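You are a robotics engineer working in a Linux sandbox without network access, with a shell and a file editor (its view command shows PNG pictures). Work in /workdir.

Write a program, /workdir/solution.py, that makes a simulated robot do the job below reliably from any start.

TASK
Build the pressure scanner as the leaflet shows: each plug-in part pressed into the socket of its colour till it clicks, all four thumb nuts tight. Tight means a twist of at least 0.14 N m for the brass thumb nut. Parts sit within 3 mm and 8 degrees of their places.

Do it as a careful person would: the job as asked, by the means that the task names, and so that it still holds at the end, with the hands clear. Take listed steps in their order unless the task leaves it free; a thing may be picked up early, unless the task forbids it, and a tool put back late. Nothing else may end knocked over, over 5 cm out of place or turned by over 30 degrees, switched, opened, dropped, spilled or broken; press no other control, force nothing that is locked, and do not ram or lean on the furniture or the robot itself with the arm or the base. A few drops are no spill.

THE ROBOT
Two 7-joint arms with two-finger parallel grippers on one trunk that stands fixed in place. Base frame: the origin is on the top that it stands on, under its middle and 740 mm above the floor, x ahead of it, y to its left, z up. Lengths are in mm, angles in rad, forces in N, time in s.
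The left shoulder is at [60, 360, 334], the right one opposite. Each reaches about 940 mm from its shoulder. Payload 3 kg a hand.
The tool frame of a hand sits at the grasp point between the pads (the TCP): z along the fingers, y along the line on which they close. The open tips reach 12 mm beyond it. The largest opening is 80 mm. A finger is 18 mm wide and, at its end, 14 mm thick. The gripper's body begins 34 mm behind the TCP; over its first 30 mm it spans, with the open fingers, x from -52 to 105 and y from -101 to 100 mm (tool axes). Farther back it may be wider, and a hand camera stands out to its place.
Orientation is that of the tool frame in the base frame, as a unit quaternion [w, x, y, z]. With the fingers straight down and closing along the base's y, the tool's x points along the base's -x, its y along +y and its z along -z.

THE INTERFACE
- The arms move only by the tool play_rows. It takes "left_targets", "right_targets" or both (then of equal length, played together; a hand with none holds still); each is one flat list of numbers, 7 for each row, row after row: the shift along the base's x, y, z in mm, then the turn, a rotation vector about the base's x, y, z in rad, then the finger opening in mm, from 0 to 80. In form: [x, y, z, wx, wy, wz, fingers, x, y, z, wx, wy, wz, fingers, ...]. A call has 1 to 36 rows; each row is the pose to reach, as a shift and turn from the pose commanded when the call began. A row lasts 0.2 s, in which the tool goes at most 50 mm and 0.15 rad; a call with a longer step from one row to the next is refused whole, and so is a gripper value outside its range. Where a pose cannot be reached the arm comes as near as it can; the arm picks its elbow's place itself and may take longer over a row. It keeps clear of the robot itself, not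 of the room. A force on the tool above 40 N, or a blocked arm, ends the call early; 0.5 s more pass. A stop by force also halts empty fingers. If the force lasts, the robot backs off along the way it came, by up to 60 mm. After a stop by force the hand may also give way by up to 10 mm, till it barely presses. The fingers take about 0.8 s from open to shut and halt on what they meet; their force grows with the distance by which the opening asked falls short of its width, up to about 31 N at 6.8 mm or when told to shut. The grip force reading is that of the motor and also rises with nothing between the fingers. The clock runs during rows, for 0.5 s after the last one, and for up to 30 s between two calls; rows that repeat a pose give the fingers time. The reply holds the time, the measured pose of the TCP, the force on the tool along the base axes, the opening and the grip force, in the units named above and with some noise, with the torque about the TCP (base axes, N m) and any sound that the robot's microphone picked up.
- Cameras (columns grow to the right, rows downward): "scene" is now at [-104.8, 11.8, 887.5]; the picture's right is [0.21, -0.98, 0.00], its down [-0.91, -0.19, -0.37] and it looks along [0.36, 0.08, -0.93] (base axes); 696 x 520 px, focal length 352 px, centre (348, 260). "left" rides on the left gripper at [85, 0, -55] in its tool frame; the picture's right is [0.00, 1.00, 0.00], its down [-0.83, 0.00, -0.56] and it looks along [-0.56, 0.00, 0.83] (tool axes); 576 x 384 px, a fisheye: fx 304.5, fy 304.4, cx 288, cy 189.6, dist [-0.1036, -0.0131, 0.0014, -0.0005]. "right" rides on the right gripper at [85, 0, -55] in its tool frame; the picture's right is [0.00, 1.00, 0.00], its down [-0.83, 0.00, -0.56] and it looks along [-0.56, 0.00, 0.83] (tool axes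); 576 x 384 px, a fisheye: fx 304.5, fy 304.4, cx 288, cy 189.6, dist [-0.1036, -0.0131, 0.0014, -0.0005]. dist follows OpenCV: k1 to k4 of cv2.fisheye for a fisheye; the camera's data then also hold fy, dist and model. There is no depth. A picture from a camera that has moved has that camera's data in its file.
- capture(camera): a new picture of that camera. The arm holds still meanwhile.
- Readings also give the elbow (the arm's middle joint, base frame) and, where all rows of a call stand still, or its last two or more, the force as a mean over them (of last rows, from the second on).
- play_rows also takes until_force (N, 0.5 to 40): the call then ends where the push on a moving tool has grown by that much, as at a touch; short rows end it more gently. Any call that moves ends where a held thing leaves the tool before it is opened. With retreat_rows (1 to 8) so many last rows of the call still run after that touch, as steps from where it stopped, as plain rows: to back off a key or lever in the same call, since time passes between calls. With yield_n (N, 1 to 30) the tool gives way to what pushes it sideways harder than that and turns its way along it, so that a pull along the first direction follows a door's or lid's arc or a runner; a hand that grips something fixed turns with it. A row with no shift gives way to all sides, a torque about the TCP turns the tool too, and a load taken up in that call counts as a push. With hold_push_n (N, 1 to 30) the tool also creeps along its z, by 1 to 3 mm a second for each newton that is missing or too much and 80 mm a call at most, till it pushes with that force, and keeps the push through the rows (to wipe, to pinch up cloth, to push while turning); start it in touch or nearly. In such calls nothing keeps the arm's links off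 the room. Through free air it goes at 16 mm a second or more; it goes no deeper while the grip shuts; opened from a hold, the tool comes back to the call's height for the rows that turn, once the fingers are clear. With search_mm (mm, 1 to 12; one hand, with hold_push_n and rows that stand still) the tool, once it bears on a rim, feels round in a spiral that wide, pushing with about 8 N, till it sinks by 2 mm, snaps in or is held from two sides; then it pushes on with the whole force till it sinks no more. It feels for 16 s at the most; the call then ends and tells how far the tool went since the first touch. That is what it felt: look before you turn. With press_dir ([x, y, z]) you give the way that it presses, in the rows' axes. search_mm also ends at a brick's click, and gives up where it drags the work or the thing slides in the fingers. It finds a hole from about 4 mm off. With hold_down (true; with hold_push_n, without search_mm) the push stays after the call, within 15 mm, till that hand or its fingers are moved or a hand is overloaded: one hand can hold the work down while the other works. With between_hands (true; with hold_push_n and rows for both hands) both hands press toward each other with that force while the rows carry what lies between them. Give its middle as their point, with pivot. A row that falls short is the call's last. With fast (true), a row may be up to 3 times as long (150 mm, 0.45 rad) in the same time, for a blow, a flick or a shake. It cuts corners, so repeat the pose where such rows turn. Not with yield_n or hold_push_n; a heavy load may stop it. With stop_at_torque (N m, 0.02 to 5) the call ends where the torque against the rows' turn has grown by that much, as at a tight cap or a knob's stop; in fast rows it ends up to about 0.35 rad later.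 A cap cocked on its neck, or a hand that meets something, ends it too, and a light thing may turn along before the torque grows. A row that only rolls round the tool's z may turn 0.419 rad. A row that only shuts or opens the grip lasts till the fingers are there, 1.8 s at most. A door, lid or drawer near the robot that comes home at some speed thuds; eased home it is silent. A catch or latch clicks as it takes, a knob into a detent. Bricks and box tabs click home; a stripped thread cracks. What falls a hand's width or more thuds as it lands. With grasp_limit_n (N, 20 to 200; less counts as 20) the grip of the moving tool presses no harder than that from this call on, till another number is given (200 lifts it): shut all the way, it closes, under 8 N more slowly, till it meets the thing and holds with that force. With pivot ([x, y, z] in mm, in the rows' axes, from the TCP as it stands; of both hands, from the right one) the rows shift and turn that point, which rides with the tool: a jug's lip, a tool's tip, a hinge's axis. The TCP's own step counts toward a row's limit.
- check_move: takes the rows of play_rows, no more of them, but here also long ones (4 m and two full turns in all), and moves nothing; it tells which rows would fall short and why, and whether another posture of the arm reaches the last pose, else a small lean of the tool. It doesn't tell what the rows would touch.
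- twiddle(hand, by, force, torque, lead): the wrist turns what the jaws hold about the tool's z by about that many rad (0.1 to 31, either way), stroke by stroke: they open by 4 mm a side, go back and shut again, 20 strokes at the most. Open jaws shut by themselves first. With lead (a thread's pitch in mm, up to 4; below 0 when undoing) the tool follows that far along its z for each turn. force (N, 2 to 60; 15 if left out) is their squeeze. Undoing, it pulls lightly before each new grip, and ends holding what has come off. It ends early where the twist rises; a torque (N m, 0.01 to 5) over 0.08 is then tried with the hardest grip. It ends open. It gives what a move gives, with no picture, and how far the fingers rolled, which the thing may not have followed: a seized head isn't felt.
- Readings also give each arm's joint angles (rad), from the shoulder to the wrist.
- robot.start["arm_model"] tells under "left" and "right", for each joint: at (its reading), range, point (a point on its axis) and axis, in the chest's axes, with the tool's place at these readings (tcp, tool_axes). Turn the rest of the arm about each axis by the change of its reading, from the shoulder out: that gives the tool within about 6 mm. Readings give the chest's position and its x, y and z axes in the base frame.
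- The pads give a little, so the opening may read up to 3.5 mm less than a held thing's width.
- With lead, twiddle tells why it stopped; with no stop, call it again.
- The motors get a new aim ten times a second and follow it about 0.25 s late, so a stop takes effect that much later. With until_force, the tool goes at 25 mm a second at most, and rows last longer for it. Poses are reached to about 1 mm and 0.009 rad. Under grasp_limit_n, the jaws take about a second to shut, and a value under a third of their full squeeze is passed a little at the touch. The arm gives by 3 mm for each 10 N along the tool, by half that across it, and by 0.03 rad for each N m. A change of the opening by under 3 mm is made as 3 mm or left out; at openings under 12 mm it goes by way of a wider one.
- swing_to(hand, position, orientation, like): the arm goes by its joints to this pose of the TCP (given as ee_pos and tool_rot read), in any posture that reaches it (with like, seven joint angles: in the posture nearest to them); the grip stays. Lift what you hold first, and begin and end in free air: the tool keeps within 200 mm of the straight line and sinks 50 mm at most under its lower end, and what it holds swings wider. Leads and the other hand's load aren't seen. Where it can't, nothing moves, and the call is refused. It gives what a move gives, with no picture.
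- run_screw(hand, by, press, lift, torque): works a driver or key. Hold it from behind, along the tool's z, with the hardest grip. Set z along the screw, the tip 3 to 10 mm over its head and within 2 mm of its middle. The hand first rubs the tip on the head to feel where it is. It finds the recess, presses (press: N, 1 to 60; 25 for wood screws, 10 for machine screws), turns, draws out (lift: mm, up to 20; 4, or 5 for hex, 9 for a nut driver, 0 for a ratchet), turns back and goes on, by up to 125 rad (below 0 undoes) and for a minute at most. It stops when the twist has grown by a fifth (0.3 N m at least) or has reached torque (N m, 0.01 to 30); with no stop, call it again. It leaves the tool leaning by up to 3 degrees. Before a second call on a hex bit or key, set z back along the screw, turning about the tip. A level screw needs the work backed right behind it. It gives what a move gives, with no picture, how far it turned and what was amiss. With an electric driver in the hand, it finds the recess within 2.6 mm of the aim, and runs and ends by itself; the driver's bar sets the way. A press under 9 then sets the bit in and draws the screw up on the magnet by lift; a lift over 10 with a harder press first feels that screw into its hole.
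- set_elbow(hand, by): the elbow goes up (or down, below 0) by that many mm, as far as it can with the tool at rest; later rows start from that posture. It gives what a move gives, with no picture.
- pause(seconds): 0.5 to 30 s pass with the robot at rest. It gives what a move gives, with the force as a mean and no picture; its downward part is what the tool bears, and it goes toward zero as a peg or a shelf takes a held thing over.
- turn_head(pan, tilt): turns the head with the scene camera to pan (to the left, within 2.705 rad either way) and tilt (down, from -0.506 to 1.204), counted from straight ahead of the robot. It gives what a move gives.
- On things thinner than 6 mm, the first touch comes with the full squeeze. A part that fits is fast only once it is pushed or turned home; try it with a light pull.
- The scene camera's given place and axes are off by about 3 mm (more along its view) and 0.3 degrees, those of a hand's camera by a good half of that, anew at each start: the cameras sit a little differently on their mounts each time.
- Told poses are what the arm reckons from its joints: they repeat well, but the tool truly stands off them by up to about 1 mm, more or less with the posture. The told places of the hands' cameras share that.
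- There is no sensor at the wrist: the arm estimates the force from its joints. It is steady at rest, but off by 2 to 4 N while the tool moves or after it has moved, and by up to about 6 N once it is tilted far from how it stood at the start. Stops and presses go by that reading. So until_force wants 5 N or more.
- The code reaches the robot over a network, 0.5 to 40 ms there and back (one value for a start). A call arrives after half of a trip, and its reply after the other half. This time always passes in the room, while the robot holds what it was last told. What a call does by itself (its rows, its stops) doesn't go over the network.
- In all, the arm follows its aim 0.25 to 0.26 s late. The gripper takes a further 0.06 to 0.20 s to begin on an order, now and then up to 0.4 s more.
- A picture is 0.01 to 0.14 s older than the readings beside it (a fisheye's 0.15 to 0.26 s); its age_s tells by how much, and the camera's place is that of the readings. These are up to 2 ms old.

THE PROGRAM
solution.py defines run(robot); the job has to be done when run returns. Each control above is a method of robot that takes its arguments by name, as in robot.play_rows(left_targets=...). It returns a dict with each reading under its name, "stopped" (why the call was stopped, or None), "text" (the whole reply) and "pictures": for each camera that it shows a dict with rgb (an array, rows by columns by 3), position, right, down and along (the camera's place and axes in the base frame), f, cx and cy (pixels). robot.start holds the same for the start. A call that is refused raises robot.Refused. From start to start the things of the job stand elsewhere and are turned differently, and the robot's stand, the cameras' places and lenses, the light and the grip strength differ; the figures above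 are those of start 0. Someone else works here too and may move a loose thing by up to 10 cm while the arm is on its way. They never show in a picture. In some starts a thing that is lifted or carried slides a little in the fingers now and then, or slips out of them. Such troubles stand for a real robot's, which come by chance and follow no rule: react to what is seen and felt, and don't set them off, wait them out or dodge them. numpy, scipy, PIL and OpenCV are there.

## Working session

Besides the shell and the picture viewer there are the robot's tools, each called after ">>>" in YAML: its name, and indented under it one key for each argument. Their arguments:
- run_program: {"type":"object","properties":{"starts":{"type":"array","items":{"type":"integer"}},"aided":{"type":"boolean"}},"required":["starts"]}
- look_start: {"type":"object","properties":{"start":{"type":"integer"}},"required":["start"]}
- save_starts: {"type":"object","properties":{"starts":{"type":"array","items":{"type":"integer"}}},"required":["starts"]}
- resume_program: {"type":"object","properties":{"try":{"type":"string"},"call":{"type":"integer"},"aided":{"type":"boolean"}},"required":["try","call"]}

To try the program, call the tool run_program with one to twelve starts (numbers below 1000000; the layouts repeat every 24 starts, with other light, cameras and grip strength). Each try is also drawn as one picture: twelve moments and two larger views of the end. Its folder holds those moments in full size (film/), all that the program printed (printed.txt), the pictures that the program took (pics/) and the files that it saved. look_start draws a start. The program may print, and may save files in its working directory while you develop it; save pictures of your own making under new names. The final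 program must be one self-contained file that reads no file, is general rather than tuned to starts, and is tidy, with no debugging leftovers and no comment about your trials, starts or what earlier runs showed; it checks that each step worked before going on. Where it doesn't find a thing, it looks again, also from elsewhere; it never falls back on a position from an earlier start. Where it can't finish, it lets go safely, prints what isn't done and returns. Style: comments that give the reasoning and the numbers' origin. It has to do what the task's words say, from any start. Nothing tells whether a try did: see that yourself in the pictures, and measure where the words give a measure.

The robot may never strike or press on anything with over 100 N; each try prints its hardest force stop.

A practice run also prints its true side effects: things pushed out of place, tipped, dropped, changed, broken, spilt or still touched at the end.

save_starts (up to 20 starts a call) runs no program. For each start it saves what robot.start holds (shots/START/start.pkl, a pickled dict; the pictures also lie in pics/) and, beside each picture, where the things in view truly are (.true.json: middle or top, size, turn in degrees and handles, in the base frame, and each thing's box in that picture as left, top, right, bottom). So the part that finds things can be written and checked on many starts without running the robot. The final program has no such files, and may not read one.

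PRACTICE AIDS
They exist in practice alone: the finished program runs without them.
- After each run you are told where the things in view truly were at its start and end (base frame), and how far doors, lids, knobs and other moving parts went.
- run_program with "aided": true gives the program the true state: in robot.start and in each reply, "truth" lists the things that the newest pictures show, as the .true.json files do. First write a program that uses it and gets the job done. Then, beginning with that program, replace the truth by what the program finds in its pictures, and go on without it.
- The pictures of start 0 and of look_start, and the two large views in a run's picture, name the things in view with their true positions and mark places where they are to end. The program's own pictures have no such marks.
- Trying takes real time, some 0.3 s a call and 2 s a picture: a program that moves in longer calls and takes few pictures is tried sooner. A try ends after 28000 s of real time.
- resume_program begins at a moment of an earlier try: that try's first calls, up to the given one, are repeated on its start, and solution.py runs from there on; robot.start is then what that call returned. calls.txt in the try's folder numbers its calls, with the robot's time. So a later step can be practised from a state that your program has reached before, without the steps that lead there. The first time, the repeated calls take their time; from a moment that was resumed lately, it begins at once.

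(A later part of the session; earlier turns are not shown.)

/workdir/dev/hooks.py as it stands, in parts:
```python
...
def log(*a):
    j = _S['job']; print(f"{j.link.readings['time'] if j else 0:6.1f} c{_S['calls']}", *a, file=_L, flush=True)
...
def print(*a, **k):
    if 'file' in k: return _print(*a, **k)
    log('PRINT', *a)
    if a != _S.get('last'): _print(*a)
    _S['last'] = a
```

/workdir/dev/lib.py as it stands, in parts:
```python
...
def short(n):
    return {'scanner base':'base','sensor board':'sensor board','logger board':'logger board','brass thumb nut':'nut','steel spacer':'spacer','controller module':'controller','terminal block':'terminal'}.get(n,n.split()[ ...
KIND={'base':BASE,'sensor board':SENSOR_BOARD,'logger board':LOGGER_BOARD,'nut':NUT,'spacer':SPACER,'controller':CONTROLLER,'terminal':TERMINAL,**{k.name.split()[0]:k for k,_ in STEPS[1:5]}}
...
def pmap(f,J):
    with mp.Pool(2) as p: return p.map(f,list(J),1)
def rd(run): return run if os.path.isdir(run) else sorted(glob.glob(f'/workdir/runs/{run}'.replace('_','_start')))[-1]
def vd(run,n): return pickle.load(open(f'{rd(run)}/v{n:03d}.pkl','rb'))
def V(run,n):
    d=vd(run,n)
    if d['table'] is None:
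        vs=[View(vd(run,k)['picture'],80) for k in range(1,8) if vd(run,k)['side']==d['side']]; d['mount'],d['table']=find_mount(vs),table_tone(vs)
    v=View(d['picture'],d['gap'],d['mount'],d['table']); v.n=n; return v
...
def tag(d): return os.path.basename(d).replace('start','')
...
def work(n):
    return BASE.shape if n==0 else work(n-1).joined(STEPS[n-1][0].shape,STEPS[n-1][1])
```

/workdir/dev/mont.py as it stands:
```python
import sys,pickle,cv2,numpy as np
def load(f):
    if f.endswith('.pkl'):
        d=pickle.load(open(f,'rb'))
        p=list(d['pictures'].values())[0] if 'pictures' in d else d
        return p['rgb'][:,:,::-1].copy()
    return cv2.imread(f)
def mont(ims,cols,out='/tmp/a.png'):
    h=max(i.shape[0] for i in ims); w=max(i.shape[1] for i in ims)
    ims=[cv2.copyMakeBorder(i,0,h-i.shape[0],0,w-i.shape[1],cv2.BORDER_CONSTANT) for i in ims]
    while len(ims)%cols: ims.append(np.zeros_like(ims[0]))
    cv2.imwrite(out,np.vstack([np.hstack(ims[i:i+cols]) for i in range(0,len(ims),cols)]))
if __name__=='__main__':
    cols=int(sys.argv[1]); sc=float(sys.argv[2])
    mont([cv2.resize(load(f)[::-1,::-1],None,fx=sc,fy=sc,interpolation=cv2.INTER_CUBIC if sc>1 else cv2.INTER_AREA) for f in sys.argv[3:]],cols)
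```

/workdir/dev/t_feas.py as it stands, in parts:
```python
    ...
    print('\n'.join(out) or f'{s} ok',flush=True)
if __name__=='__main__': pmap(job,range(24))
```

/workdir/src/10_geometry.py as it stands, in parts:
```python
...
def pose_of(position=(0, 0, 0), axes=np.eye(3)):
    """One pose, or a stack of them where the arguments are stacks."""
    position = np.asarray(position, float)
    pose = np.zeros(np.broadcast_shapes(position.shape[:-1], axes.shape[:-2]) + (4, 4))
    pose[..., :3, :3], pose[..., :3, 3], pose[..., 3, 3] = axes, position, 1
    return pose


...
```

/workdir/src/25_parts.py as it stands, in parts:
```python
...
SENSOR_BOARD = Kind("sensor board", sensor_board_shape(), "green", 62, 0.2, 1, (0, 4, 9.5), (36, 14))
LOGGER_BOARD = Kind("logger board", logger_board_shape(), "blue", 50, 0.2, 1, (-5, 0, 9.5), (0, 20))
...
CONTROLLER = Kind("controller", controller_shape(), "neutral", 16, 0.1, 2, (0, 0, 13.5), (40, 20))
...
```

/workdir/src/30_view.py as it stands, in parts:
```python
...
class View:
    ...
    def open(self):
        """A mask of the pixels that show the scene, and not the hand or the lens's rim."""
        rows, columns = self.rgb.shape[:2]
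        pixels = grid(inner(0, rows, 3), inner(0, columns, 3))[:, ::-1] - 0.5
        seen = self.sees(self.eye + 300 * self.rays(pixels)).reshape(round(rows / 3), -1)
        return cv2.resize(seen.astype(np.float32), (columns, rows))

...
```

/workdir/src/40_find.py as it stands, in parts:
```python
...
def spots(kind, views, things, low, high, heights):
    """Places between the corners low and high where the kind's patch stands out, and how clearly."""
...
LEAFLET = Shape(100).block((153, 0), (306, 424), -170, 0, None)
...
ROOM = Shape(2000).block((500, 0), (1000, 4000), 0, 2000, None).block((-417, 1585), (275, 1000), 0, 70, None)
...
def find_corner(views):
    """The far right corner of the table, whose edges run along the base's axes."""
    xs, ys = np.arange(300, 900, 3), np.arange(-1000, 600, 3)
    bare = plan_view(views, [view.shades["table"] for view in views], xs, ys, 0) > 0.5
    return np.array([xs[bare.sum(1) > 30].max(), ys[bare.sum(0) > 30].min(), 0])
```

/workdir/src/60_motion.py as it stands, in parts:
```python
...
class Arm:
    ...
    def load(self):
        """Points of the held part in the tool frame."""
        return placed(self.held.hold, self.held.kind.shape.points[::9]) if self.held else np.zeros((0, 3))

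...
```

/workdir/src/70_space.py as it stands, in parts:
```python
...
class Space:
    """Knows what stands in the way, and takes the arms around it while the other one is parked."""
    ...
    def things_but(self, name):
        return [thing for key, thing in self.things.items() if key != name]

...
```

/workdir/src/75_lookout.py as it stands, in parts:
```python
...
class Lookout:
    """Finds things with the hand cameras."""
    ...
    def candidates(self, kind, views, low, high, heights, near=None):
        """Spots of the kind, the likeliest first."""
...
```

View /tmp/a.png

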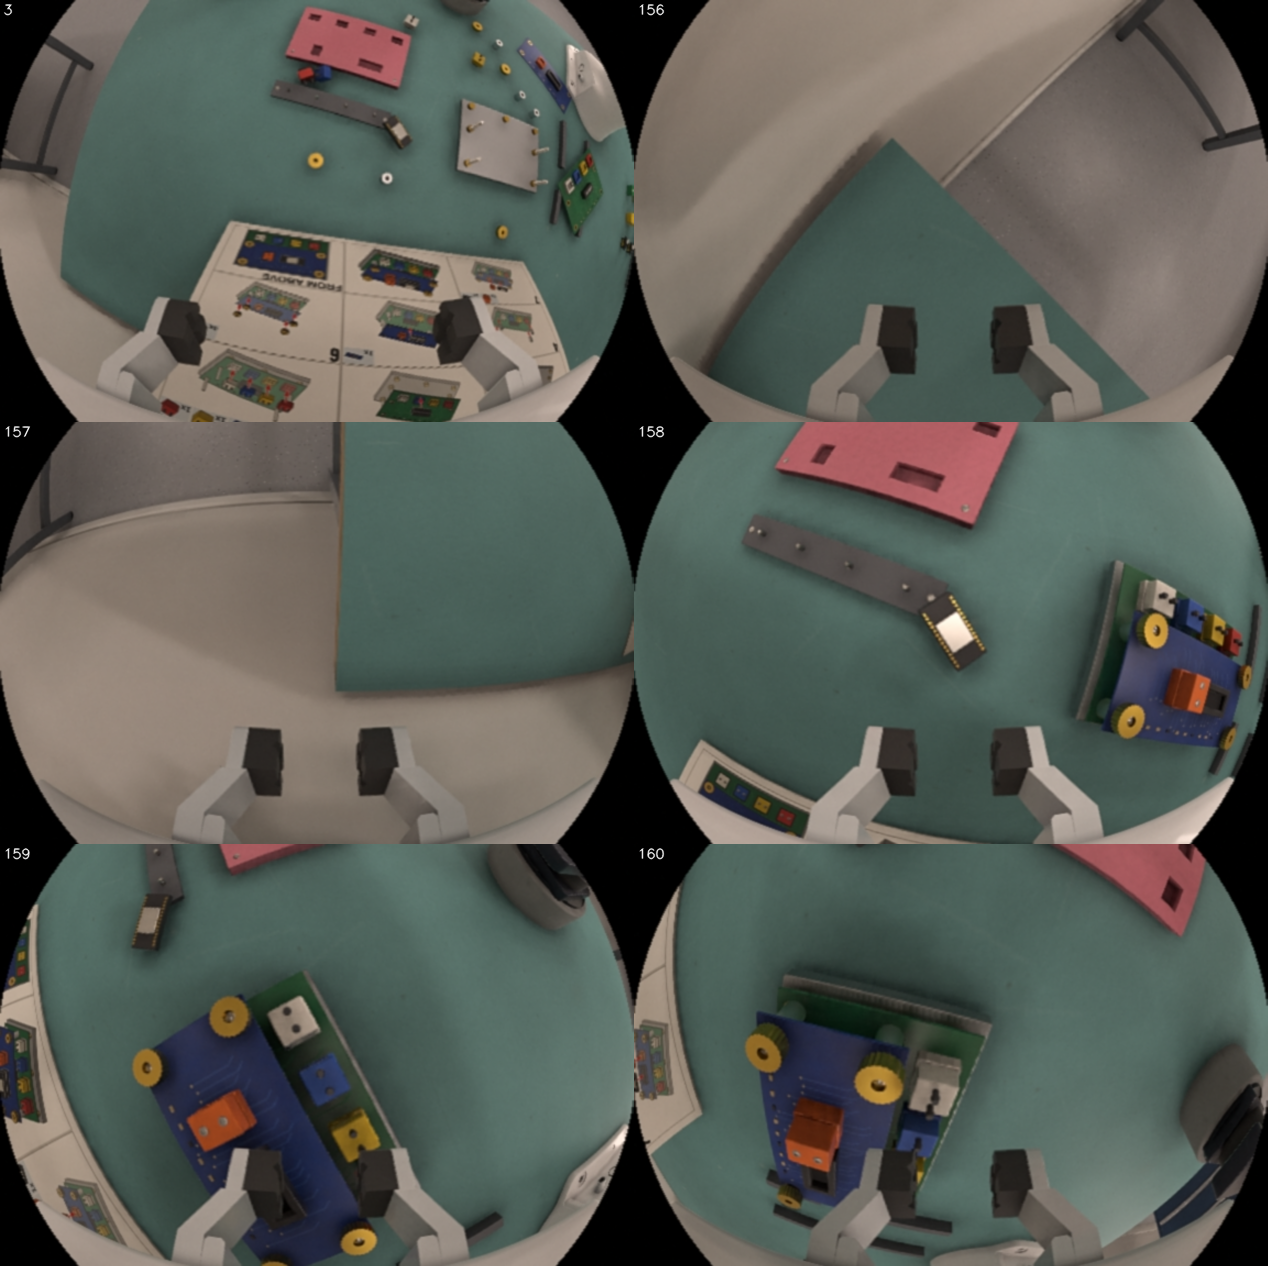

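```bash
cd /workdir && cat src/40_find.py src/35_match.py; ls dev
```

```text
# -------------------------------------------------------------------------------------- finding

# How far a fit may stray from its guess: shifts along, then turns about x, y and z.
FREE = (2, 2, 2, 0.12, 0.12, 0.12)
LEVEL = (2, 2, 2, 0.003, 0.003, 0.12)
ON_TABLE = (2, 2, 0.06, 0.002, 0.002, 0.12)
# Upright, on either side, on its head, and leaning on something.
LIES = rotation(np.array([0 * X, X, Y, 2 * X, X / 2, Y / 2]) * math.pi / 2)
OVERTURNED = pose_of(np.outer([12, 15.6], Z), rotation(math.pi * X))  # a nut, about its middle or its head's


def squared_up(kind, pose):
    """Of the poses in which a round part looks the same, the one with z most upward and y level."""
    if not kind.round:
        return pose
    up = pose[:3, 2] * (-1 if kind is SPACER and pose[2, 2] < 0 else 1)
    across = unit(np.cross(Z, up) if abs(up[2]) < 0.995 else np.cross(up, X))
    axes = np.column_stack([np.cross(across, up), across, up])
    return pose_of(centre_of(kind, pose) - axes @ kind.shape.middle, axes)


def centre_of(kind, pose):
    return placed(pose, kind.shape.middle[None])[..., 0, :]


def levelled(kind, pose):
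    """The pose tipped till the nearest of its axes is plumb."""
    axis = np.abs(pose[2, :3]).argmax()
    up = pose[:3, axis] * np.sign(pose[2, axis])
    turn = unit(np.cross(up, Z)) * math.acos(min(up[2], 1))
    return nudged(pose, np.array([0, 0, 0, *turn]), kind.shape.middle)


def on_table(kind, poses):
    return shifted(poses, -placed(poses, kind.shape.points)[..., 2:].min(-2) * Z)


def rest_fit(kind, guesses, views):
    """Fits a part at rest: leaning on something, level on something, or level on the table."""
    match = best_of(Match(kind.shape, guess, views, FREE) for guess in guesses)
    leaning = squared_up(kind, match.pose)
    level = levelled(kind, leaning)
    lean = np.linalg.norm(turn_between(leaning, level)) * kind.patch
    height = level[2, 3] - on_table(kind, level)[2, 3]
    if height < 3.5:  # the lowest rail is 6 high
        sight = sum(unit(view.eye - level[:3, 3]) for view in views)  # along it the fit is least sure
        plain = Match(kind.shape, shifted(level, -height * sight / sight[2]), views, ON_TABLE)
    else:
        plain = Match(kind.shape, level, views, LEVEL)
    # A free fit always gains a little by following noise, so it has to be clearly better.
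    if lean < 1.3 or height < -1 or match.quality < 1.15 * plain.quality:
        match = plain
    match.pose = squared_up(kind, match.pose)
    return match


def locate(kind, views, spot):
    """The best match for a part of this kind whose patch was seen at the spot."""
    lies = LIES[:1] if kind.large else LIES
    axes = (rotation(np.outer(circle(144 // len(lies)), Z))[:, None] @ lies).reshape(-1, 3, 3)
    raised = pose_of(spot - 5 * Z - axes @ kind.shape.middle, axes)
    guesses = np.concatenate([raised, on_table(kind, raised)])
    if kind.large:
        guesses = climb(kind.shape, guesses, views, (8, 8, 5, 0.1, 0.1, 0.1))
    match = rest_fit(kind, climb(kind.shape, guesses, views, np.multiply(FREE, [1] * 3 + [9 / kind.patch] * 3)), views)
    return best_of([match, rest_fit(NUT, match.pose @ OVERTURNED, views)]) if kind is NUT else match


def paint(picture, view, pose, boxes, value):
    """Paints over boxes, with 2 mm to spare, in a picture that belongs to the view."""
    for box in boxes:
        pixels = view.project(placed(pose, grid(*np.linspace(box[0] - 2, box[1] + 2, 5).T)))
        cv2.fillConvexPoly(picture, cv2.convexHull(pixels.round().astype(np.int32)), value)


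def unexplained(view, shade, things):
    """The view's picture of a shade, without what known things (shape, pose) have of it."""
    picture = view.shades[shade].copy()
    for shape, pose in things:
        having = (shape.faces[:, 8:] == list(SHADES).index(shade)).any(1)
        boxes = shape.solids if shape is LEAFLET else shape.solids[np.unique(shape.faces[having, 6]).astype(int)]
        paint(picture, view, pose, boxes, 0)
    return picture


def plan_view(views, pictures, xs, ys, height):
    """The pictures laid onto a level plane; those that look straight down on a place count most."""
    points, sums = grid(xs, ys, [height]), 0
    for view, picture in zip(views, pictures):
        weight = unit(view.eye - points)[:, 2:] ** 6
        sums = sums + weight * sample(np.dstack([picture * view.open, view.open]), view.project(points))
    return (sums[:, 0] / (sums[:, 1] + 1e-3)).reshape(len(xs), -1)


def spots(kind, views, things, low, high, heights):
    """Places between the corners low and high where the kind's patch stands out, and how clearly."""
    cell = kind.patch / 3
    xs, ys = (np.arange(low[k], high[k], cell) for k in (0, 1))
    radius = np.hypot(*np.mgrid[-6:7, -6:7]) / 3
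    inside, around = radius <= 1, (radius > 1.3) & (radius <= 2)
    kernel = inside / inside.sum() - around / around.sum()
    pictures = [unexplained(view, kind.shade, things) for view in views]
    layers = np.array([cv2.filter2D(plan_view(views, pictures, xs, ys, z), -1, kernel) for z in heights])
    response = layers.max(0)
    i, j = np.nonzero((response > 0.3) & (response == cv2.dilate(response, np.ones((9, 9)))))
    places = np.column_stack([xs[i], ys[j], np.take(heights, layers.argmax(0)[i, j])])
    free = body_distance(places) > 0
    return places[free], response[i, j][free]


# The leaflet leans back at 60 degrees on its stand. Its frame lies in the middle of its lower
# edge with x up the sheet; the block takes in the stand behind it.
LEAFLET = Shape(100).block((153, 0), (306, 424), -170, 0, None)
LEAFLET_LEAN = pose_of(axes=rotation(-math.pi / 3 * Y))


def find_leaflet(views):
    """The leaflet's pose, from where the table shows beside its lower edge and its sides."""
    foot = pose_of(500 * X)
    # Search all that lies ahead, pin down the lower edge, slide along it, and polish.
    for step, counts in ((16, (12, 18, 4)), (4, (5, 0, 4)), (4, (1, 60, 1)), (1.5, (3, 3, 3))):
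        tries = grid(*(np.arange(-n, n + 1) for n in counts)) * step
        feet, scores = foot @ level_pose(tries * [1, 1, 0], tries[:, 2] / 250), 0
        for outward in (-1, 1):
            off = outward * (0.6 * step + 1)
            rim = np.vstack([grid([-off], spread(-190, 190, 40), [0]),
                             grid(spread(20, 140, 40), [-210 - off, 210 + off], [0])])
            for view in views:
                bare = (2 * view.shades["table"] - 1) * view.open
                scores = scores + outward * sample(bare, view.project(placed(feet @ LEAFLET_LEAN, rim))).sum(1)
        foot = feet[scores.argmax()]
    return foot @ LEAFLET_LEAN


# From the table's far right corner: the wall, and to the left another kit with a leaflet of its own.
ROOM = Shape(2000).block((500, 0), (1000, 4000), 0, 2000, None).block((-417, 1585), (275, 1000), 0, 70, None)
ROOM.block((-417, 1850), (275, 1000), 0, 150, None).block((-117, 1795), (235, 1000), 0, 270, None)
TABLE_DEPTH = 820


def find_corner(views):
    """The far right corner of the table, whose edges run along the base's axes."""
    xs, ys = np.arange(300, 900, 3), np.arange(-1000, 600, 3)
    bare = plan_view(views, [view.shades["table"] for view in views], xs, ys, 0) > 0.5
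    return np.array([xs[bare.sum(1) > 30].max(), ys[bare.sum(0) > 30].min(), 0])


# ------------------------------------------------------------------------------------- matching

EDGE_NOISE = 0.7  # pixels; more than the scatter, since neighbouring samples err alike
VIEW_SLACK = 0.7  # the arm reckons its place differently by about this much in another posture
NARROW, WIDE = (4, 2.5, 1.5, 1.5), (7, 4, 2.5, 1.5, 1.5)  # pixels searched, round by round
RANDOM = np.random.default_rng(0)


def settle(shape, views, arrange, spreads, spans):
    """Fits the shape's edges to those in the pictures by robust Gauss-Newton steps.

    arrange(values) gives the shape's pose for each view; the values start at zero and are
    expected to stay within their spreads. Each span is one round of matching, that many pixels
    wide. Returns the values and the share of the edges that were found.
    """
    values = np.zeros(len(spreads))
    prior = np.diag(1 / np.square(spreads))
    nudges = np.diag(np.asarray(spreads) * 1e-3)
    for span in spans:
        outlines = [view.outline(shape, pose) for view, pose in zip(views, arrange(values))]
        weights = np.concatenate([outline[3] for outline in outlines])
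        if weights.sum() < 8:
            return values, 0.0
        found = [view.find_edges(*outline[1:3], span) for view, outline in zip(views, outlines)]
        offsets, sure = map(np.concatenate, zip(*found))
        jacobian = np.column_stack([
            np.concatenate([((view.project(placed(pose, points)) - pixels) * normals).sum(1)
                            for view, pose, (points, pixels, normals, _)
                            in zip(views, arrange(values + nudge), outlines)]) / nudge.sum()
            for nudge in nudges])
        step = np.zeros_like(values)
        for _ in range(4):
            trust = weights * sure / (1 + ((offsets - jacobian @ step) / (0.4 * span)) ** 2) ** 2
            weighted = jacobian.T * trust / EDGE_NOISE ** 2
            step = np.linalg.solve(weighted @ jacobian + prior, weighted @ offsets - prior @ values)
        values = values + step
        share = float(np.average(sure * np.exp(-(offsets - jacobian @ step) ** 2), weights=weights))
    return values, share


def agreement(shape, poses, views):
    """For each pose: the area in sight that has the right shade less the rest, and all of it."""
    points = placed(poses, shape.faces[:, :3])
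    upward = poses[:, 2, :3] @ shape.faces[:, 3:6].T > 0.55
    shades = np.where(upward, shape.faces[:, 8], shape.faces[:, 9])
    telling = shades != list(SHADES).index("mirror")
    score = total = 0
    for view in views:
        sight = np.einsum("nij,ni->nj", poses[:, :3, :3], view.eye - poses[:, :3, 3]) - shape.middle
        areas = np.array([shape.areas_seen(k) for k in (sight @ DIRECTIONS.T).argmax(1)]) * telling
        seen = areas > 0
        pixels = np.clip(view.project(points[seen]), 0, np.array(view.open.shape[::-1]) - 1)
        owner = np.nonzero(seen)[0]
        total = total + np.bincount(owner, areas[seen] * sample(view.open, pixels), len(poses))
        pixels[:, 1] += len(view.open) * shades[seen]
        score = score + np.bincount(owner, areas[seen] * sample(view.votes, pixels), len(poses))
    return score, total


def climb(shape, poses, views, spreads, axes=np.eye(3)):
    """Improves each pose's agreement by random steps, which shrink as the worse poses drop out."""
    for count, scale in ((60, 1), (30, 1), (20, 0.7), (12, 0.5), (10, 0.4), (8, 0.3), (6, 0.2)):
        steps = RANDOM.normal(size=(len(poses), np.clip(400 // len(poses), 4, 80), 6)) * spreads * scale
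        steps[:, 0] = 0
        tries = nudged(poses[:, None], steps, shape.middle, axes)
        scores = agreement(shape, tries.reshape(-1, 4, 4), views)[0].reshape(len(poses), -1)
        poses = tries[np.arange(len(poses)), scores.argmax(1)][np.argsort(-scores.max(1))[:count]]
    return poses


class Match:
    """A shape fitted to pictures by its edges, and how well edges and colours bear it out.

    The pose is the one seen in the last view; the spreads tell how far from the guess it may be.
    """

    def __init__(self, shape, guess, views, spreads, axes=np.eye(3), spans=NARROW):
        def arrange(values):
            pose = nudged(guess, values[:6], shape.middle, axes)
            return [shifted(pose, slack) for slack in values[6:].reshape(-1, 3)] + [pose]

        values, self.edges = settle(shape, views, arrange, [*spreads] + [VIEW_SLACK] * 3 * (len(views) - 1), spans)
        poses = arrange(values)
        score, total = sum(np.ravel(agreement(shape, pose[None], [view])) for pose, view in zip(poses, views))
        self.pose, self.views = poses[-1], views
        self.colours = score / max(total, 20)  # a few square millimetres in sight prove nothing
        self.quality = self.edges * max(self.colours, 0)
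        # Where the thing is known to be about there, colours count less: glare and shade spoil them.
        self.fit = self.edges * (1 + self.colours) / 2


def best_of(matches):
    return max(matches, key=lambda match: match.quality)


def closest_of(matches):
    return max(matches, key=lambda match: match.fit)


def found_again(shape, guess, view, spreads):
    """The Match of a thing that should stand within a few millimetres of the guess."""
    guesses = [guess, *climb(shape, np.array([guess] * 10), [view], (3, 3, 0, 0, 0, spreads[5] / 3))[:2]]
    return closest_of(Match(shape, pose, [view], spreads, spans=WIDE) for pose in guesses)
ba.py
collect.py
flip.py
hooks.py
lg
lib.py
meas.py
mk.sh
mont.py
sub.py
t_carry.py
t_drop.py
t_feas.py
t_grasp.py
t_hold.py
t_ins.py
t_kinds.py
t_leaf.py
t_seat.py
t_survey.py
x_core.py
x_more.py
xl.sh
```

```bash
cd /workdir && cat src/30_view.py; nproc; ls runs | sed 's/start//' | tr '\n' ' '
```

```text
# ------------------------------------------------------------------------------------- pictures

# The hand camera in the tool frame (its axes: right, down, along), from the robot's description.
CAMERA = pose_of([85, 0, -55], np.array([[0, -0.8275, -0.5615], [1, 0, 0], [0, -0.5615, 0.8275]]))
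EDGE_CONTRAST = 0.9  # about three times what the cameras' grain gives in find_edges


def hand_boxes(gap):
    """What of the hand can block its camera's sight: body, finger roots and fingertips."""
    boxes = [[[-21, -104, -100], [21, 104, -33]]]
    for side in (-1, 1):
        for half_width, inner, outer, back, front in ((12, 0, 29, -40, -9), (10, -1.5, 17, -10, 12)):
            low, high = sorted((side * (gap / 2 + inner), side * (gap / 2 + outer)))
            boxes.append([[-half_width, low, back], [half_width, high, front]])
    return np.array(boxes, float)


def sample(image, pixels):
    """Bilinear values of an image at an array of (column, row) places."""
    flat = pixels.reshape(-1, 2).astype(np.float32)
    padded = np.zeros((-(-(len(flat) + 1) // 1024) * 1024, 2), np.float32)  # remap limits a side
    padded[:len(flat)] = flat
    values = cv2.remap(image, padded.reshape(-1, 1024, 2), None, cv2.INTER_LINEAR,
                       borderMode=cv2.BORDER_REPLICATE)
    return values.reshape(len(padded), -1)[:len(flat)].reshape(pixels.shape[:-1] + image.shape[2:])


class View:
    """A hand camera's picture. mount is the camera's true place relative to the told one."""

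    def __init__(self, picture, gap, mount=np.eye(4), table=None):
        axes = np.column_stack([picture["right"], picture["down"], picture["along"]])
        self.told = pose_of(picture["position"], Rotation.from_matrix(axes).as_matrix())
        self.pose, self.table = self.told @ mount, table
        self.focal = np.array([picture["f"], picture["fy"]])
        self.centre = np.array([picture["cx"], picture["cy"]]) - 0.5
        self.fisheye = picture["dist"]
        self.rgb = cv2.GaussianBlur(np.asarray(picture["rgb"], np.float32), (0, 0), 0.6)
        self.tool = self.told @ inverse(CAMERA)
        self.screens = [(self.tool, hand_boxes(gap))]  # (pose, boxes) of what stands in the way

    def past(self, pose, boxes):
        """The same view, knowing that these boxes hide what is behind them."""
        view = copy.copy(self)
        view.screens = [*self.screens, (pose, boxes)]
        for outdated in ("open", "votes"):
            vars(view).pop(outdated, None)
        return view

    @property
    def eye(self):
        return self.pose[:3, 3]

    def eye_in(self, pose):
        return (self.eye - pose[:3, 3]) @ pose[:3, :3]

    def _radius(self, angle):
        angle = np.minimum(angle, 1.45)
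        return angle * np.polyval([*self.fisheye[::-1], 1], angle * angle)

    def project(self, points):
        local = (points - self.eye) @ self.pose[:3, :3]
        off_axis = np.hypot(local[..., 0], local[..., 1]) + 1e-9
        scale = self._radius(np.arctan2(off_axis, local[..., 2])) / off_axis
        return self.centre + self.focal * local[..., :2] * scale[..., None]

    def rays(self, pixels):
        offset = (np.asarray(pixels, float) - self.centre) / self.focal
        angles = np.linspace(0, 1.39, 400)
        angle = np.interp(np.linalg.norm(offset, axis=-1), self._radius(angles), angles)[..., None]
        return np.concatenate([unit(offset) * np.sin(angle), np.cos(angle)], -1) @ self.pose[:3, :3].T

    def at_height(self, pixels, height):
        rays = self.rays(pixels)
        return self.eye + rays * ((height - self.eye[2]) / np.minimum(rays[..., 2:], -1e-3))

    def within(self, pixels, margin=3):
        size = np.array(self.rgb.shape[1::-1])
        inside = ((pixels > margin) & (pixels < size - 1 - margin)).all(-1)
        # The fisheye's image is a circle as wide as the picture.
        return inside & (np.linalg.norm(pixels - self.centre, axis=-1) < size[0] / 2 - 3 - margin)

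    def sees(self, points):
        seen = self.within(self.project(points))
        for pose, boxes in self.screens:
            seen[seen] = ~behind_boxes(placed(inverse(pose), points[seen]), self.eye_in(pose), boxes).any(1)
        return seen

    def open(self):
        """A mask of the pixels that show the scene, and not the hand or the lens's rim."""
        rows, columns = self.rgb.shape[:2]
        pixels = grid(inner(0, rows, 3), inner(0, columns, 3))[:, ::-1] - 0.5
        seen = self.sees(self.eye + 300 * self.rays(pixels)).reshape(round(rows / 3), -1)
        return cv2.resize(seen.astype(np.float32), (columns, rows))

    def shades(self):
        return shades_of(self.rgb, self.table)

    def votes(self):
        """The pictures of all SHADES, one under the other: 1 for, -1 against, 0 where hidden."""
        return np.vstack([(2 * shade - 1) * self.open for shade in self.shades.values()])

    def outline(self, shape, pose):
        """The shape's edge points in sight, with their pixels, normals in the picture and weights."""
        points, tangents, weights = shape.edges_seen(self.eye_in(pose))
        seen = self.sees(placed(pose, points))
        points, tangents, weights = points[seen], tangents[seen], weights[seen]
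        world = placed(pose, points)
        pixels = self.project(world)
        along = self.project(world + turned(pose, tangents)) - pixels
        # An edge that runs toward the camera covers fewer pixels and counts for less.
        length = np.linalg.norm(np.cross(turned(pose, tangents), unit(world - self.eye)), axis=1)
        return points, pixels, unit(along)[:, ::-1] * [1, -1], weights * length

    def find_edges(self, pixels, normals, span):
        """How far along each normal (within span pixels) the likeliest edge lies, and how sure."""
        steps = np.arange(-span - 1, span + 1.25, 0.5)
        line = pixels[:, None] + steps[:, None] * normals[:, None]
        aside = normals[:, None, ::-1] * [1, -1]
        profile = sum(sample(self.rgb, line + k * aside) for k in (-1, 0, 1)) / 3
        # Contrast relative to brightness, so that the edges of black parts count too.
        slope = np.linalg.norm(profile[:, 2:] - profile[:, :-2], axis=2)
        slope /= np.sqrt(profile.mean((1, 2)) + 10)[:, None]
        before, here, after = slope[:, :-2], slope[:, 1:-1], slope[:, 2:]
        offset = steps[2:-2] + 0.25 * (before - after) / np.minimum(before - 2 * here + after, -1e-6)
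        sure = np.where((here >= before) & (here > after), here ** 2 / (here ** 2 + EDGE_CONTRAST ** 2), 0)
        best = np.argmax(sure * here ** 0.25 * np.exp(-(steps[2:-2] / span) ** 2), axis=1)
        rows = np.arange(len(pixels))
        return np.clip(offset[rows, best], -span - 1, span + 1), sure[rows, best]


# The free rim of a finger's dark pad as the hand camera sees it, in the tool frame, hand open.
PAD_OUTLINE = np.array([[9.56, 43, 8.77], [9.56, 48.7, 8.77], [9.56, 48.7, -5.14],
                        [-9.56, 48.7, -5.14], [-9.56, 43, -5.14]])


def find_mount(views):
    """How a hand camera sits off its told place, from where its pictures show the open pads."""
    brightness = np.mean([view.rgb.mean(2) for view in views], 0)  # the background averages out
    view, points, normals = views[0], [], []
    for side in (-1, 1):
        corners = placed(view.tool, PAD_OUTLINE * [1, side, 1])
        for start, end in zip(corners, corners[1:]):
            points += list(np.linspace(start, end, 14)[2:-2])
            normals += [side * unit(view.project(end) - view.project(start))[::-1] * [1, -1]] * 10
    shift = np.zeros(3)
    for step, width in ((0.8, 2), (0.25, 1), (0.06, 0.7)):
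        shifts = shift + step * grid(*[np.arange(-8, 9)] * 3)
        pixels = view.project(np.array(points) - turned(view.told, shifts)[:, None])
        contrast = np.subtract(*(sample(brightness, pixels + out * np.array(normals)) for out in (width, -width)))
        shift = shifts[np.arcsinh(contrast / 20).sum(1).argmax()]
    return pose_of(shift)
2
003_2 004_2 006_2 007_19 008_19 009_19 010_19 011_19 012_19 013_19 014_19 015_19 016_19 017_19 018_19 019_19 020_19 021_11 021_2 022_0 022_1 022_10 022_12 022_2 022_3 022_4 022_5 022_6 022_7 022_8 022_9 023_9 024_1 024_5 025_5 026_1 026_2 026_5 026_6 027_1 027_13 027_19 027_2 027_5 027_6 028_0 028_1 028_13 028_19 028_4 028_5 029_0 030_0 031_11 031_14 031_18 031_2 031_20 031_22 031_23 031_6 031_7 031_8 032_0 033_0 034_11 034_18 034_2 034_20 034_23 034_7 035_10 035_15 035_2 035_22 035_3 035_9 036_3 037_10 037_15 038_10 038_12 038_15 038_16 038_22 038_9 039_15 039_17 039_21 039_22 039_3 039_9 
```

```bash
cd /workdir && cat > dev/t_ctl.py <<'E'
exec(open('/workdir/dev/lib.py').read())
import itertools
runs={}
for d in sorted(glob.glob('/workdir/runs/0[23]*')):
    if os.path.exists(d+'/v008.pkl') and os.path.exists(d+'/log.txt'):
        s=int(d.split('start')[1]); n=len(glob.glob(d+'/v*.pkl'))
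        try:
            if vd(d,1).get('truth') and 'done' in vd(d,1) and (s not in runs or n>100): runs[s]=d
        except Exception as e: pass
print(sorted((s,tag(d)) for s,d in runs.items()))
E
python3 dev/t_ctl.py; for r in 031 034 035 038 039; do dev/lg $r -g 'fit controller' | awk '$0 !~ /q0.0/' | cut -c1-120; done
```

```text
[(0, '028_0'), (1, '028_1'), (2, '035_2'), (3, '039_3'), (4, '028_4'), (5, '028_5'), (6, '031_6'), (7, '034_7'), (8, '031_8'), (9, '039_9'), (10, '038_10'), (11, '034_11'), (12, '038_12'), (13, '028_13'), (14, '031_14'), (15, '039_15'), (16, '038_16'), (17, '039_17'), (18, '034_18'), (19, '028_19'), (20, '034_20'), (21, '039_21'), (22, '039_22'), (23, '034_23')]
6:c886 fit controller [157, 158] q0.18 e0.49 c0.36 [510.6 -322.1 0. ] yaw 22 tilt 0.0 ERR [0.6 1.9 0. ] tilt 0
6:c889 fit controller [157, 158, 159] q0.18 e0.51 c0.35 [511.1 -322.3 0. ] yaw 22 tilt 0.1 ERR [1.1 1.7 0. ] tilt 0
8:c1849 fit controller [149, 150] q0.24 e0.61 c0.39 [441.3 -10.5 0. ] yaw -99 tilt 0.0 ERR [0.3 0.5 0. ] tilt 0
8:c1853 fit controller [149, 150, 151] q0.26 e0.61 c0.43 [441.9 -10.9 0. ] yaw -100 tilt 0.0 ERR [0.9 0.1 0. ] tilt 0
8:c1870 fit controller [154, 155] q0.38 e0.61 c0.63 [475.8 -350.2 0. ] yaw 92 tilt 0.0 ERR [0.8 -0.2 0. ] tilt 0
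8:c1873 fit controller [154, 155, 156] q0.36 e0.65 c0.56 [476. -349.7 0. ] yaw 91 tilt 0.0 ERR [1. 0.3 0. ] tilt 0
14:c792 fit controller [137, 138] q0.38 e0.63 c0.59 [215.7 -311.5 0. ] yaw -71 tilt 0.0 ERR [0.7 -0.5 0. ] tilt 0
14:c795 fit controller [137, 138, 139] q0.41 e0.68 c0.61 [215.3 -311.2 0. ] yaw -71 tilt 0.0 ERR [0.3 -0.2 0. ] tilt 0
14:c812 fit controller [142, 143] q0.39 e0.66 c0.59 [451.1 -400.6 0. ] yaw 54 tilt 0.0 ERR [1.1 -0.6 0. ] tilt 0
14:c815 fit controller [142, 143, 144] q0.38 e0.68 c0.57 [451.3 -400. 0. ] yaw 54 tilt 0.1 ERR [1.2 0. 0. ] tilt 0
7:c781 fit controller [143, 144] q0.28 e0.61 c0.46 [406.3 -120.8 0. ] yaw 17 tilt 0.0 ERR [0.3 0.2 0. ] tilt 0
7:c784 fit controller [143, 144, 145] q0.30 e0.63 c0.47 [406.7 -121.3 0. ] yaw 17 tilt 0.1 ERR [0.7 -0.3 0. ] tilt 0
11:c1077 fit controller [220, 221] q0.43 e0.68 c0.63 [445. -334.6 0. ] yaw 178 tilt 0.0 ERR [-0. -0.6 0. ] tilt 0
11:c1080 fit controller [220, 221, 222] q0.40 e0.68 c0.58 [445.5 -335.8 0. ] yaw 178 tilt 0.0 ERR [0.5 -1.8 0. ] tilt 0
11:c1112 fit controller [227, 228] q0.38 e0.67 c0.56 [450.2 -252.4 0. ] yaw 166 tilt 0.0 ERR [1.2 -2.4 0. ] tilt 0
11:c1115 fit controller [227, 228, 229] q0.36 e0.67 c0.54 [450.2 -251.6 0. ] yaw 166 tilt 0.1 ERR [1.2 -1.6 0. ] tilt 0
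18:c789 fit controller [145, 146] q0.32 e0.61 c0.52 [147.6 -21.2 0. ] yaw -29 tilt 0.0 ERR [-1.4 0.8 0. ] tilt 0
18:c792 fit controller [145, 146, 147] q0.36 e0.67 c0.54 [147.1 -21.5 0. ] yaw -29 tilt 0.1 ERR [-1.9 0.5 0. ] tilt 0
18:c827 fit controller [152, 153] q0.35 e0.64 c0.54 [423.5 -98.6 -0. ] yaw -111 tilt 0.0 ERR [-1.5 0.4 -0. ] tilt 0
18:c832 fit controller [152, 153, 154] q0.28 e0.57 c0.49 [424.1 -96.7 0. ] yaw -111 tilt 0.0 ERR [-0.9 2.3 0. ] tilt 0
20:c784 fit controller [136, 137] q0.36 e0.64 c0.56 [129.6 -239.8 -0. ] yaw 112 tilt 0.0 ERR [-0.4 -0.8 -0. ] tilt 0
20:c789 fit controller [136, 137, 138] q0.34 e0.64 c0.52 [130.1 -238.5 -0. ] yaw 112 tilt 0.0 ERR [0.1 0.5 -0. ] tilt 0
20:c810 fit controller [142, 143] q0.34 e0.63 c0.54 [150.3 -24.4 -0. ] yaw 73 tilt 0.0 ERR [0.3 0.6 -0. ] tilt 0
20:c813 fit controller [142, 143, 144] q0.23 e0.59 c0.39 [150.8 -24.4 -0. ] yaw 73 tilt 0.0 ERR [0.8 0.6 -0. ] tilt 0
20:c834 fit controller [148, 149] q0.30 e0.63 c0.49 [152.5 -24.2 -0. ] yaw 74 tilt 0.0 ERR [0.5 0.8 -0. ] tilt 0
20:c837 fit controller [148, 149, 150] q0.20 e0.56 c0.36 [152.9 -24.2 -0. ] yaw 73 tilt 0.0 ERR [0.9 0.8 -0. ] tilt 0
20:c853 fit controller [153, 154] q0.32 e0.64 c0.50 [153.4 -24.3 -0. ] yaw 74 tilt 0.0 ERR [1.4 0.7 -0. ] tilt 0
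20:c856 fit controller [153, 154, 155] q0.24 e0.61 c0.40 [153.7 -24.4 -0. ] yaw 73 tilt 0.0 ERR [1.7 0.6 -0. ] tilt 0
20:c874 fit controller [159, 160] q0.32 e0.63 c0.51 [146.7 -22.6 -0. ] yaw 74 tilt 0.0 ERR [0.7 1.4 -0. ] tilt 0
20:c877 fit controller [159, 160, 161] q0.26 e0.58 c0.45 [146.8 -22.9 -0. ] yaw 73 tilt 0.0 ERR [0.8 1.1 -0. ] tilt 0
20:c893 fit controller [164, 165] q0.34 e0.63 c0.54 [152. -24.9 -0. ] yaw -106 tilt 0.0 ERR [1. 1.1 -0. ] tilt 0
20:c896 fit controller [164, 165, 166] q0.26 e0.57 c0.45 [152.7 -24.6 -0. ] yaw -107 tilt 0.0 ERR [1.7 1.5 -0. ] tilt 0
20:c912 fit controller [169, 170] q0.31 e0.64 c0.49 [151.7 -24.1 -0. ] yaw -106 tilt 0.0 ERR [0.7 0.8 -0. ] tilt 0
20:c915 fit controller [169, 170, 171] q0.25 e0.60 c0.42 [152.1 -24.1 -0. ] yaw -107 tilt 0.0 ERR [1.1 0.9 -0. ] tilt 0
20:c931 fit controller [174, 175] q0.31 e0.64 c0.48 [152.6 -24.8 -0. ] yaw 74 tilt 0.0 ERR [0.6 1.2 -0. ] tilt 0
20:c934 fit controller [174, 175, 176] q0.18 e0.59 c0.31 [153. -24.9 -0. ] yaw 74 tilt 0.0 ERR [1. 1.1 -0. ] tilt 0
20:c950 fit controller [179, 180] q0.32 e0.65 c0.49 [152.7 -24.7 -0. ] yaw 73 tilt 0.0 ERR [0.7 1.3 -0. ] tilt 0
20:c953 fit controller [179, 180, 181] q0.25 e0.58 c0.43 [152.9 -24.7 -0. ] yaw 73 tilt 0.0 ERR [0.9 1.3 -0. ] tilt 0
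20:c969 fit controller [184, 185] q0.32 e0.65 c0.50 [151.9 -24.4 -0. ] yaw 73 tilt 0.0 ERR [0.9 1.6 -0. ] tilt 0
20:c972 fit controller [184, 185, 186] q0.27 e0.60 c0.44 [152.5 -24.9 -0. ] yaw 73 tilt 0.0 ERR [1.5 1.1 -0. ] tilt 0
20:c988 fit controller [189, 190] q0.32 e0.64 c0.50 [151.4 -24.1 -0. ] yaw 73 tilt 0.0 ERR [0.4 0.9 -0. ] tilt 0
20:c991 fit controller [189, 190, 191] q0.21 e0.57 c0.36 [151.5 -24.2 -0. ] yaw 73 tilt 0.0 ERR [0.5 0.8 -0. ] tilt 0
20:c1007 fit controller [194, 195] q0.32 e0.64 c0.50 [150.9 -23.8 -0. ] yaw 73 tilt 0.0 ERR [0.9 1.2 -0. ] tilt 0
20:c1010 fit controller [194, 195, 196] q0.24 e0.57 c0.42 [151.1 -23.9 -0. ] yaw 73 tilt 0.0 ERR [1.1 1.1 -0. ] tilt 0
20:c1026 fit controller [199, 200] q0.30 e0.62 c0.48 [151.5 -24.3 -0. ] yaw -107 tilt 0.0 ERR [0.5 0.7 -0. ] tilt 0
20:c1029 fit controller [199, 200, 201] q0.18 e0.58 c0.31 [151.7 -24.1 -0. ] yaw -107 tilt 0.0 ERR [0.7 0.9 -0. ] tilt 0
20:c1045 fit controller [204, 205] q0.31 e0.66 c0.48 [152.8 -24.8 -0. ] yaw 73 tilt 0.0 ERR [0.8 1.2 -0. ] tilt 0
20:c1048 fit controller [204, 205, 206] q0.24 e0.61 c0.39 [153. -24.9 -0. ] yaw 73 tilt 0.0 ERR [1. 1.1 -0. ] tilt 0
20:c1064 fit controller [209, 210] q0.33 e0.65 c0.50 [151.8 -24.2 -0. ] yaw 73 tilt 0.0 ERR [0.8 0.8 -0. ] tilt 0
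20:c1067 fit controller [209, 210, 211] q0.25 e0.60 c0.42 [152.4 -24. -0. ] yaw 74 tilt 0.0 ERR [1.4 1. -0. ] tilt 0
20:c1083 fit controller [214, 215] q0.30 e0.61 c0.48 [152.7 -24.7 -0. ] yaw 74 tilt 0.0 ERR [0.7 1.2 -0. ] tilt 0
20:c1086 fit controller [214, 215, 216] q0.20 e0.56 c0.37 [153.4 -25. -0. ] yaw 73 tilt 0.0 ERR [1.4 1. -0. ] tilt 0
20:c1102 fit controller [219, 220] q0.32 e0.65 c0.50 [152. -24.1 -0. ] yaw 73 tilt 0.0 ERR [1. 0.9 -0. ] tilt 0
20:c1105 fit controller [219, 220, 221] q0.34 e0.63 c0.53 [152.2 -24.5 -0. ] yaw 73 tilt 0.0 ERR [1.2 0.5 -0. ] tilt 0
20:c1122 fit controller [224, 225] q0.40 e0.65 c0.62 [150.6 -24.6 -0. ] yaw -136 tilt 0.0 ERR [0.6 0.4 -0. ] tilt 0
20:c1126 fit controller [224, 225, 226] q0.34 e0.65 c0.53 [150.8 -24.5 -0. ] yaw -136 tilt 0.0 ERR [0.8 0.5 -0. ] tilt 0
23:c875 fit controller [162, 163] q0.38 e0.63 c0.61 [380.6 -110.7 0. ] yaw -81 tilt 0.0 ERR [-0.4 1.3 0. ] tilt 0
23:c878 fit controller [162, 163, 164] q0.39 e0.62 c0.63 [380.8 -110.9 0. ] yaw -81 tilt 0.0 ERR [-0.2 1.1 0. ] tilt 0
23:c895 fit controller [167, 168] q0.42 e0.64 c0.66 [474.1 -274. 0. ] yaw -108 tilt 0.0 ERR [0.1 -0. 0. ] tilt 0
23:c898 fit controller [167, 168, 169] q0.39 e0.63 c0.62 [474.1 -273.5 0. ] yaw -108 tilt 0.0 ERR [0.1 0.5 0. ] tilt 0
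2:c816 fit controller [153, 154] q0.31 e0.64 c0.48 [421.8 -259.4 0. ] yaw 106 tilt 0.0 ERR [-2.2 1.6 0. ] tilt 0
2:c839 fit controller [158, 159] q0.31 e0.62 c0.50 [477.7 250.7 -0. ] yaw 90 tilt 0.0 ERR [-2.3 0.7 -0. ] tilt 0
10:c805 fit controller [148, 149] q0.38 e0.65 c0.58 [29.3 -226.9 -0. ] yaw 27 tilt 0.0 ERR [1.3 3.1 -0. ] tilt 0
10:c827 fit controller [153, 154] q0.30 e0.65 c0.47 [389.9 162.3 -0. ] yaw -120 tilt 0.0 ERR [-0.1 2.3 -0. ] tilt 0
12:c705 fit controller [120, 121] q0.46 e0.74 c0.63 [410. -223.8 -0. ] yaw 25 tilt 0.0 ERR [1. 0.2 -0. ] tilt 0
16:c777 fit controller [138, 139] q0.45 e0.77 c0.58 [-1.5 -193.5 0. ] yaw -44 tilt 0.0 ERR [1.5 0.5 0. ] tilt 0
16:c786 fit controller [140, 141] q0.43 e0.76 c0.57 [-1.4 -193.6 -0. ] yaw 136 tilt 0.0 ERR [1.6 0.4 -0. ] tilt 0
16:c798 fit controller [142, 143] q0.45 e0.76 c0.60 [-1.2 -193.5 -0. ] yaw -44 tilt 0.0 ERR [1.8 0.5 -0. ] tilt 0
16:c827 fit controller [147, 148] q0.27 e0.58 c0.48 [541.8 159.6 -0. ] yaw 19 tilt 0.0 ERR [0.8 0.6 -0. ] tilt 0
3:c1010 fit controller [211, 212] q0.33 e0.61 c0.55 [122.1 -90.9 -0. ] yaw 51 tilt 0.0 ERR [0.1 -1.9 -0. ] tilt 0
3:c1032 fit controller [216, 217] q0.27 e0.63 c0.42 [450.4 249.8 -0. ] yaw 151 tilt 0.0 ERR [0.4 -1.2 -0. ] tilt 0
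9:c741 fit controller [139, 140] q0.26 e0.57 c0.45 [408.2 -87.9 -0. ] yaw -9 tilt 0.0 ERR [1.2 1.1 -0. ] tilt 0
15:c746 fit controller [138, 139] q0.38 e0.66 c0.57 [162.8 -67. -0. ] yaw -71 tilt 0.0 ERR [-0.2 1. -0. ] tilt 0
15:c768 fit controller [143, 144] q0.37 e0.65 c0.57 [480.1 369.9 0. ] yaw 179 tilt 0.0 ERR [0.1 0.9 0. ] tilt 0
21:c635 fit controller [115, 116] q0.42 e0.66 c0.63 [446.1 -445.2 0. ] yaw -126 tilt 0.0 ERR [0.1 0.8 0. ] tilt 0
22:c863 fit controller [174, 175] q0.10 e0.44 c0.22 [624.3 -799.9 6.9] yaw 89 tilt 48.3 ERR [322.2 -745.7 1.2] tilt 14
22:c871 fit controller [176, 177] q0.10 e0.20 c0.50 [279. 124.3 45.6] yaw 59 tilt 83.2 ERR [-21.1 180.2 35.6] tilt 14
```

```bash
cd /workdir && cat > dev/t_ctl.py <<'E'
exec(open('/workdir/dev/lib.py').read())
RS='028_0 028_1 035_2 039_3 028_4 028_5 031_6 034_7 031_8 039_9 038_10 034_11 038_12 028_13 031_14 039_15 038_16 039_17 034_18 028_19 034_20 039_21 039_22 034_23'.split()
def things_at(r,n):
    f=f'/tmp/corner_{r}.pk'
    if not os.path.exists(f): pickle.dump(find_corner([V(r,k) for k in range(1,8)]),open(f,'wb'))
    d=vd(r,n); T=d['things']; S={'leaflet':LEAFLET,'base':work(d['done']),'sensor board':SENSOR_BOARD.shape,'logger board':LOGGER_BOARD.shape}
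    out={k:(S[k],p) for k,p in T.items() if k in S}; out['room']=ROOM,pose_of(pickle.load(open(f,'rb'))); return out
def lookout(r,n):
    s=Space([]); s.things=things_at(r,n); return Lookout(s)
def cand(L,kind,views,low,high,heights):
    places, clearness = spots(kind, views, L.space.things_but(kind.name), low, high, heights)
    keep=[any((p==q).all() for q in C) for C in [L.candidates(kind,views,low,high,heights)] for p in places]
    return places[keep],clearness[keep]
def rep(P,C,t):
    d=np.linalg.norm((P-t)[:,:2],axis=1); ok=d<12; o=np.argsort(-C*(d>30))[:3]
    return f"true {C[ok].max() if ok.any() else 0:.2f} d{d.min() if len(d) else 99:.0f} false "+' '.join(f"{C[i]:.2f}({P[i,0]:.0f},{P[i,1]:.0f})" for i in o if d[i]>30)
def one(r):
    L=lookout(r,8); vs=[V(r,k) for k in range(1,8)]
    t=[np.array(t['centre']) for k in range(1,8) for t in vd(r,k)['truth'] if 'contr' in t['name']][0]
    far,right=L.space.things['room'][1][:2,3]
    out=f'{r:7s}'+rep(*cand(L,CONTROLLER,vs,(far-820,right+6),(far-6,1000),[12,20]),t)
    best=None
    for f in sorted(glob.glob(rd(r)+'/v*.pkl'))[7:]:
        n=int(f[-7:-4]); d=vd(r,n)
        for u in d['truth'] or []:
            if 'contr' in u['name'] and d['hold'] is None and u['centre'][2]<30:
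                c=np.linalg.norm(np.array(d['picture']['position'])-u['centre']-185*Z)+100*(1+d['picture']['along'][2])
                if best is None or c<best[0]: best=c,n,np.array(u['centre'])
    if best and best[0]<90:
        c,n,t=best; out+=f'   | close {n} '+rep(*cand(lookout(r,n),CONTROLLER,[V(r,n)],t-130,t+130,[12]),t)
    return out
if __name__=='__main__':
    for l in pmap(one,RS): print(l)
E
time python3 dev/t_ctl.py
```

```text
028_0  true 0.75 d2 false 0.69(598,-571) 0.66(347,-256) 0.65(315,346)   | close 128 true 0.75 d3 false 
028_1  true 0.79 d2 false 0.62(342,-236) 0.62(160,223) 0.61(347,-353)   | close 140 true 0.68 d5 false 0.63(352,-348) 0.63(352,-236) 0.49(352,-295)
035_2  true 0.78 d1 false 0.69(376,186) 0.62(344,-236) 0.61(344,-353)   | close 158 true 0.63 d3 false 0.49(371,179)
039_3  true 0.78 d3 false 0.66(347,-353) 0.63(347,-236) 0.61(406,212)   | close 216 true 0.70 d3 false 0.34(373,180)
028_4  true 0.79 d3 false 0.68(598,-571) 0.65(347,-134) 0.65(347,-256)   | close 154 true 0.69 d3 false 
028_5  true 0.77 d2 false 0.62(344,-233) 0.60(424,242) 0.60(344,-355)   | close 138 true 0.72 d3 false 0.48(440,-675) 0.38(307,-680)
031_6  true 0.77 d4 false 0.67(368,282) 0.66(598,-571) 0.64(342,-134)   | close 157 true 0.75 d3 false 
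034_7  true 0.80 d0 false 0.66(592,-574) 0.65(384,279) 0.64(347,-137)   | close 80 true 0.72 d3 false 0.63(345,-139) 0.53(345,-192) 0.53(345,-240)
031_8  true 0.77 d1 false 0.62(344,-236) 0.60(701,-673) 0.60(365,170)   | close 154 true 0.70 d3 false 0.72(345,-352) 0.62(345,-288)
039_9  true 0.81 d1 false 0.65(592,-574) 0.65(347,-137) 0.63(347,-254)   | close 139 true 0.70 d5 false 0.63(352,-134) 0.31(277,-54)
038_10 true 0.57 d3 false 0.69(347,-340) 0.64(347,-452) 0.59(480,71)   | close 153 true 0.71 d3 false 0.40(356,83) 0.34(276,83)
034_11 true 0.73 d3 false 0.66(603,-574) 0.65(230,274) 0.65(347,-137)   | close 227 true 0.70 d4 false 0.65(351,-177) 0.64(351,-257) 0.53(351,-225)
038_12 true 0.78 d2 false 0.65(347,-203) 0.65(347,-86) 0.61(144,138)   | close 120 true 0.74 d3 false 0.67(348,-205) 0.53(348,-173) 0.53(348,-125)
028_13 true 0.78 d2 false 0.64(312,394) 0.61(344,-155) 0.58(344,-38)   | close 120 true 0.73 d3 false 0.73(351,-61) 0.64(351,-151) 0.57(351,-103)
031_14 true 0.75 d2 false 0.67(595,-571) 0.65(419,261) 0.61(344,-139)   | close 142 true 0.71 d4 false 
039_15 true 0.78 d1 false 0.63(259,295) 0.63(296,-185) 0.61(296,-302)   | close 143 true 0.65 d5 false 
038_16 true 0.64 d4 false 0.67(347,-350) 0.62(427,210) 0.62(342,-233)   | close 147 true 0.72 d3 false 
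039_17 true 0.77 d1 false 0.64(347,-157) 0.63(347,-35) 0.60(672,803)
034_18 true 0.79 d3 false 0.65(347,-152) 0.61(347,-35) 0.60(672,803)   | close 152 true 0.73 d3 false 0.73(348,-37) 0.68(348,-149)
028_19 true 0.77 d3 false 0.70(595,-571) 0.62(344,-134) 0.62(365,186)   | close 120 true 0.71 d4 false 0.74(349,-261)
034_20 true 0.76 d4 false 0.68(614,-523) 0.66(347,-86) 0.64(347,-203)   | close 189 true 0.69 d3 false 0.74(234,32)
039_21 true 0.77 d1 false 0.66(355,247) 0.62(344,-233) 0.62(344,-350)   | close 115 true 0.71 d3 false 
039_22 true 0.64 d2 false 0.66(624,-523) 0.63(-133,469) 0.63(80,218)   | close 158 true 0.56 d5 false 0.73(237,71) 0.53(295,-142) 0.53(295,-185)
034_23 true 0.76 d3 false 0.65(310,360) 0.63(294,-152) 0.62(294,-35)   | close 167 true 0.73 d3 false 
real	0m47.845s
user	1m23.921s
sys	0m2.933s
```

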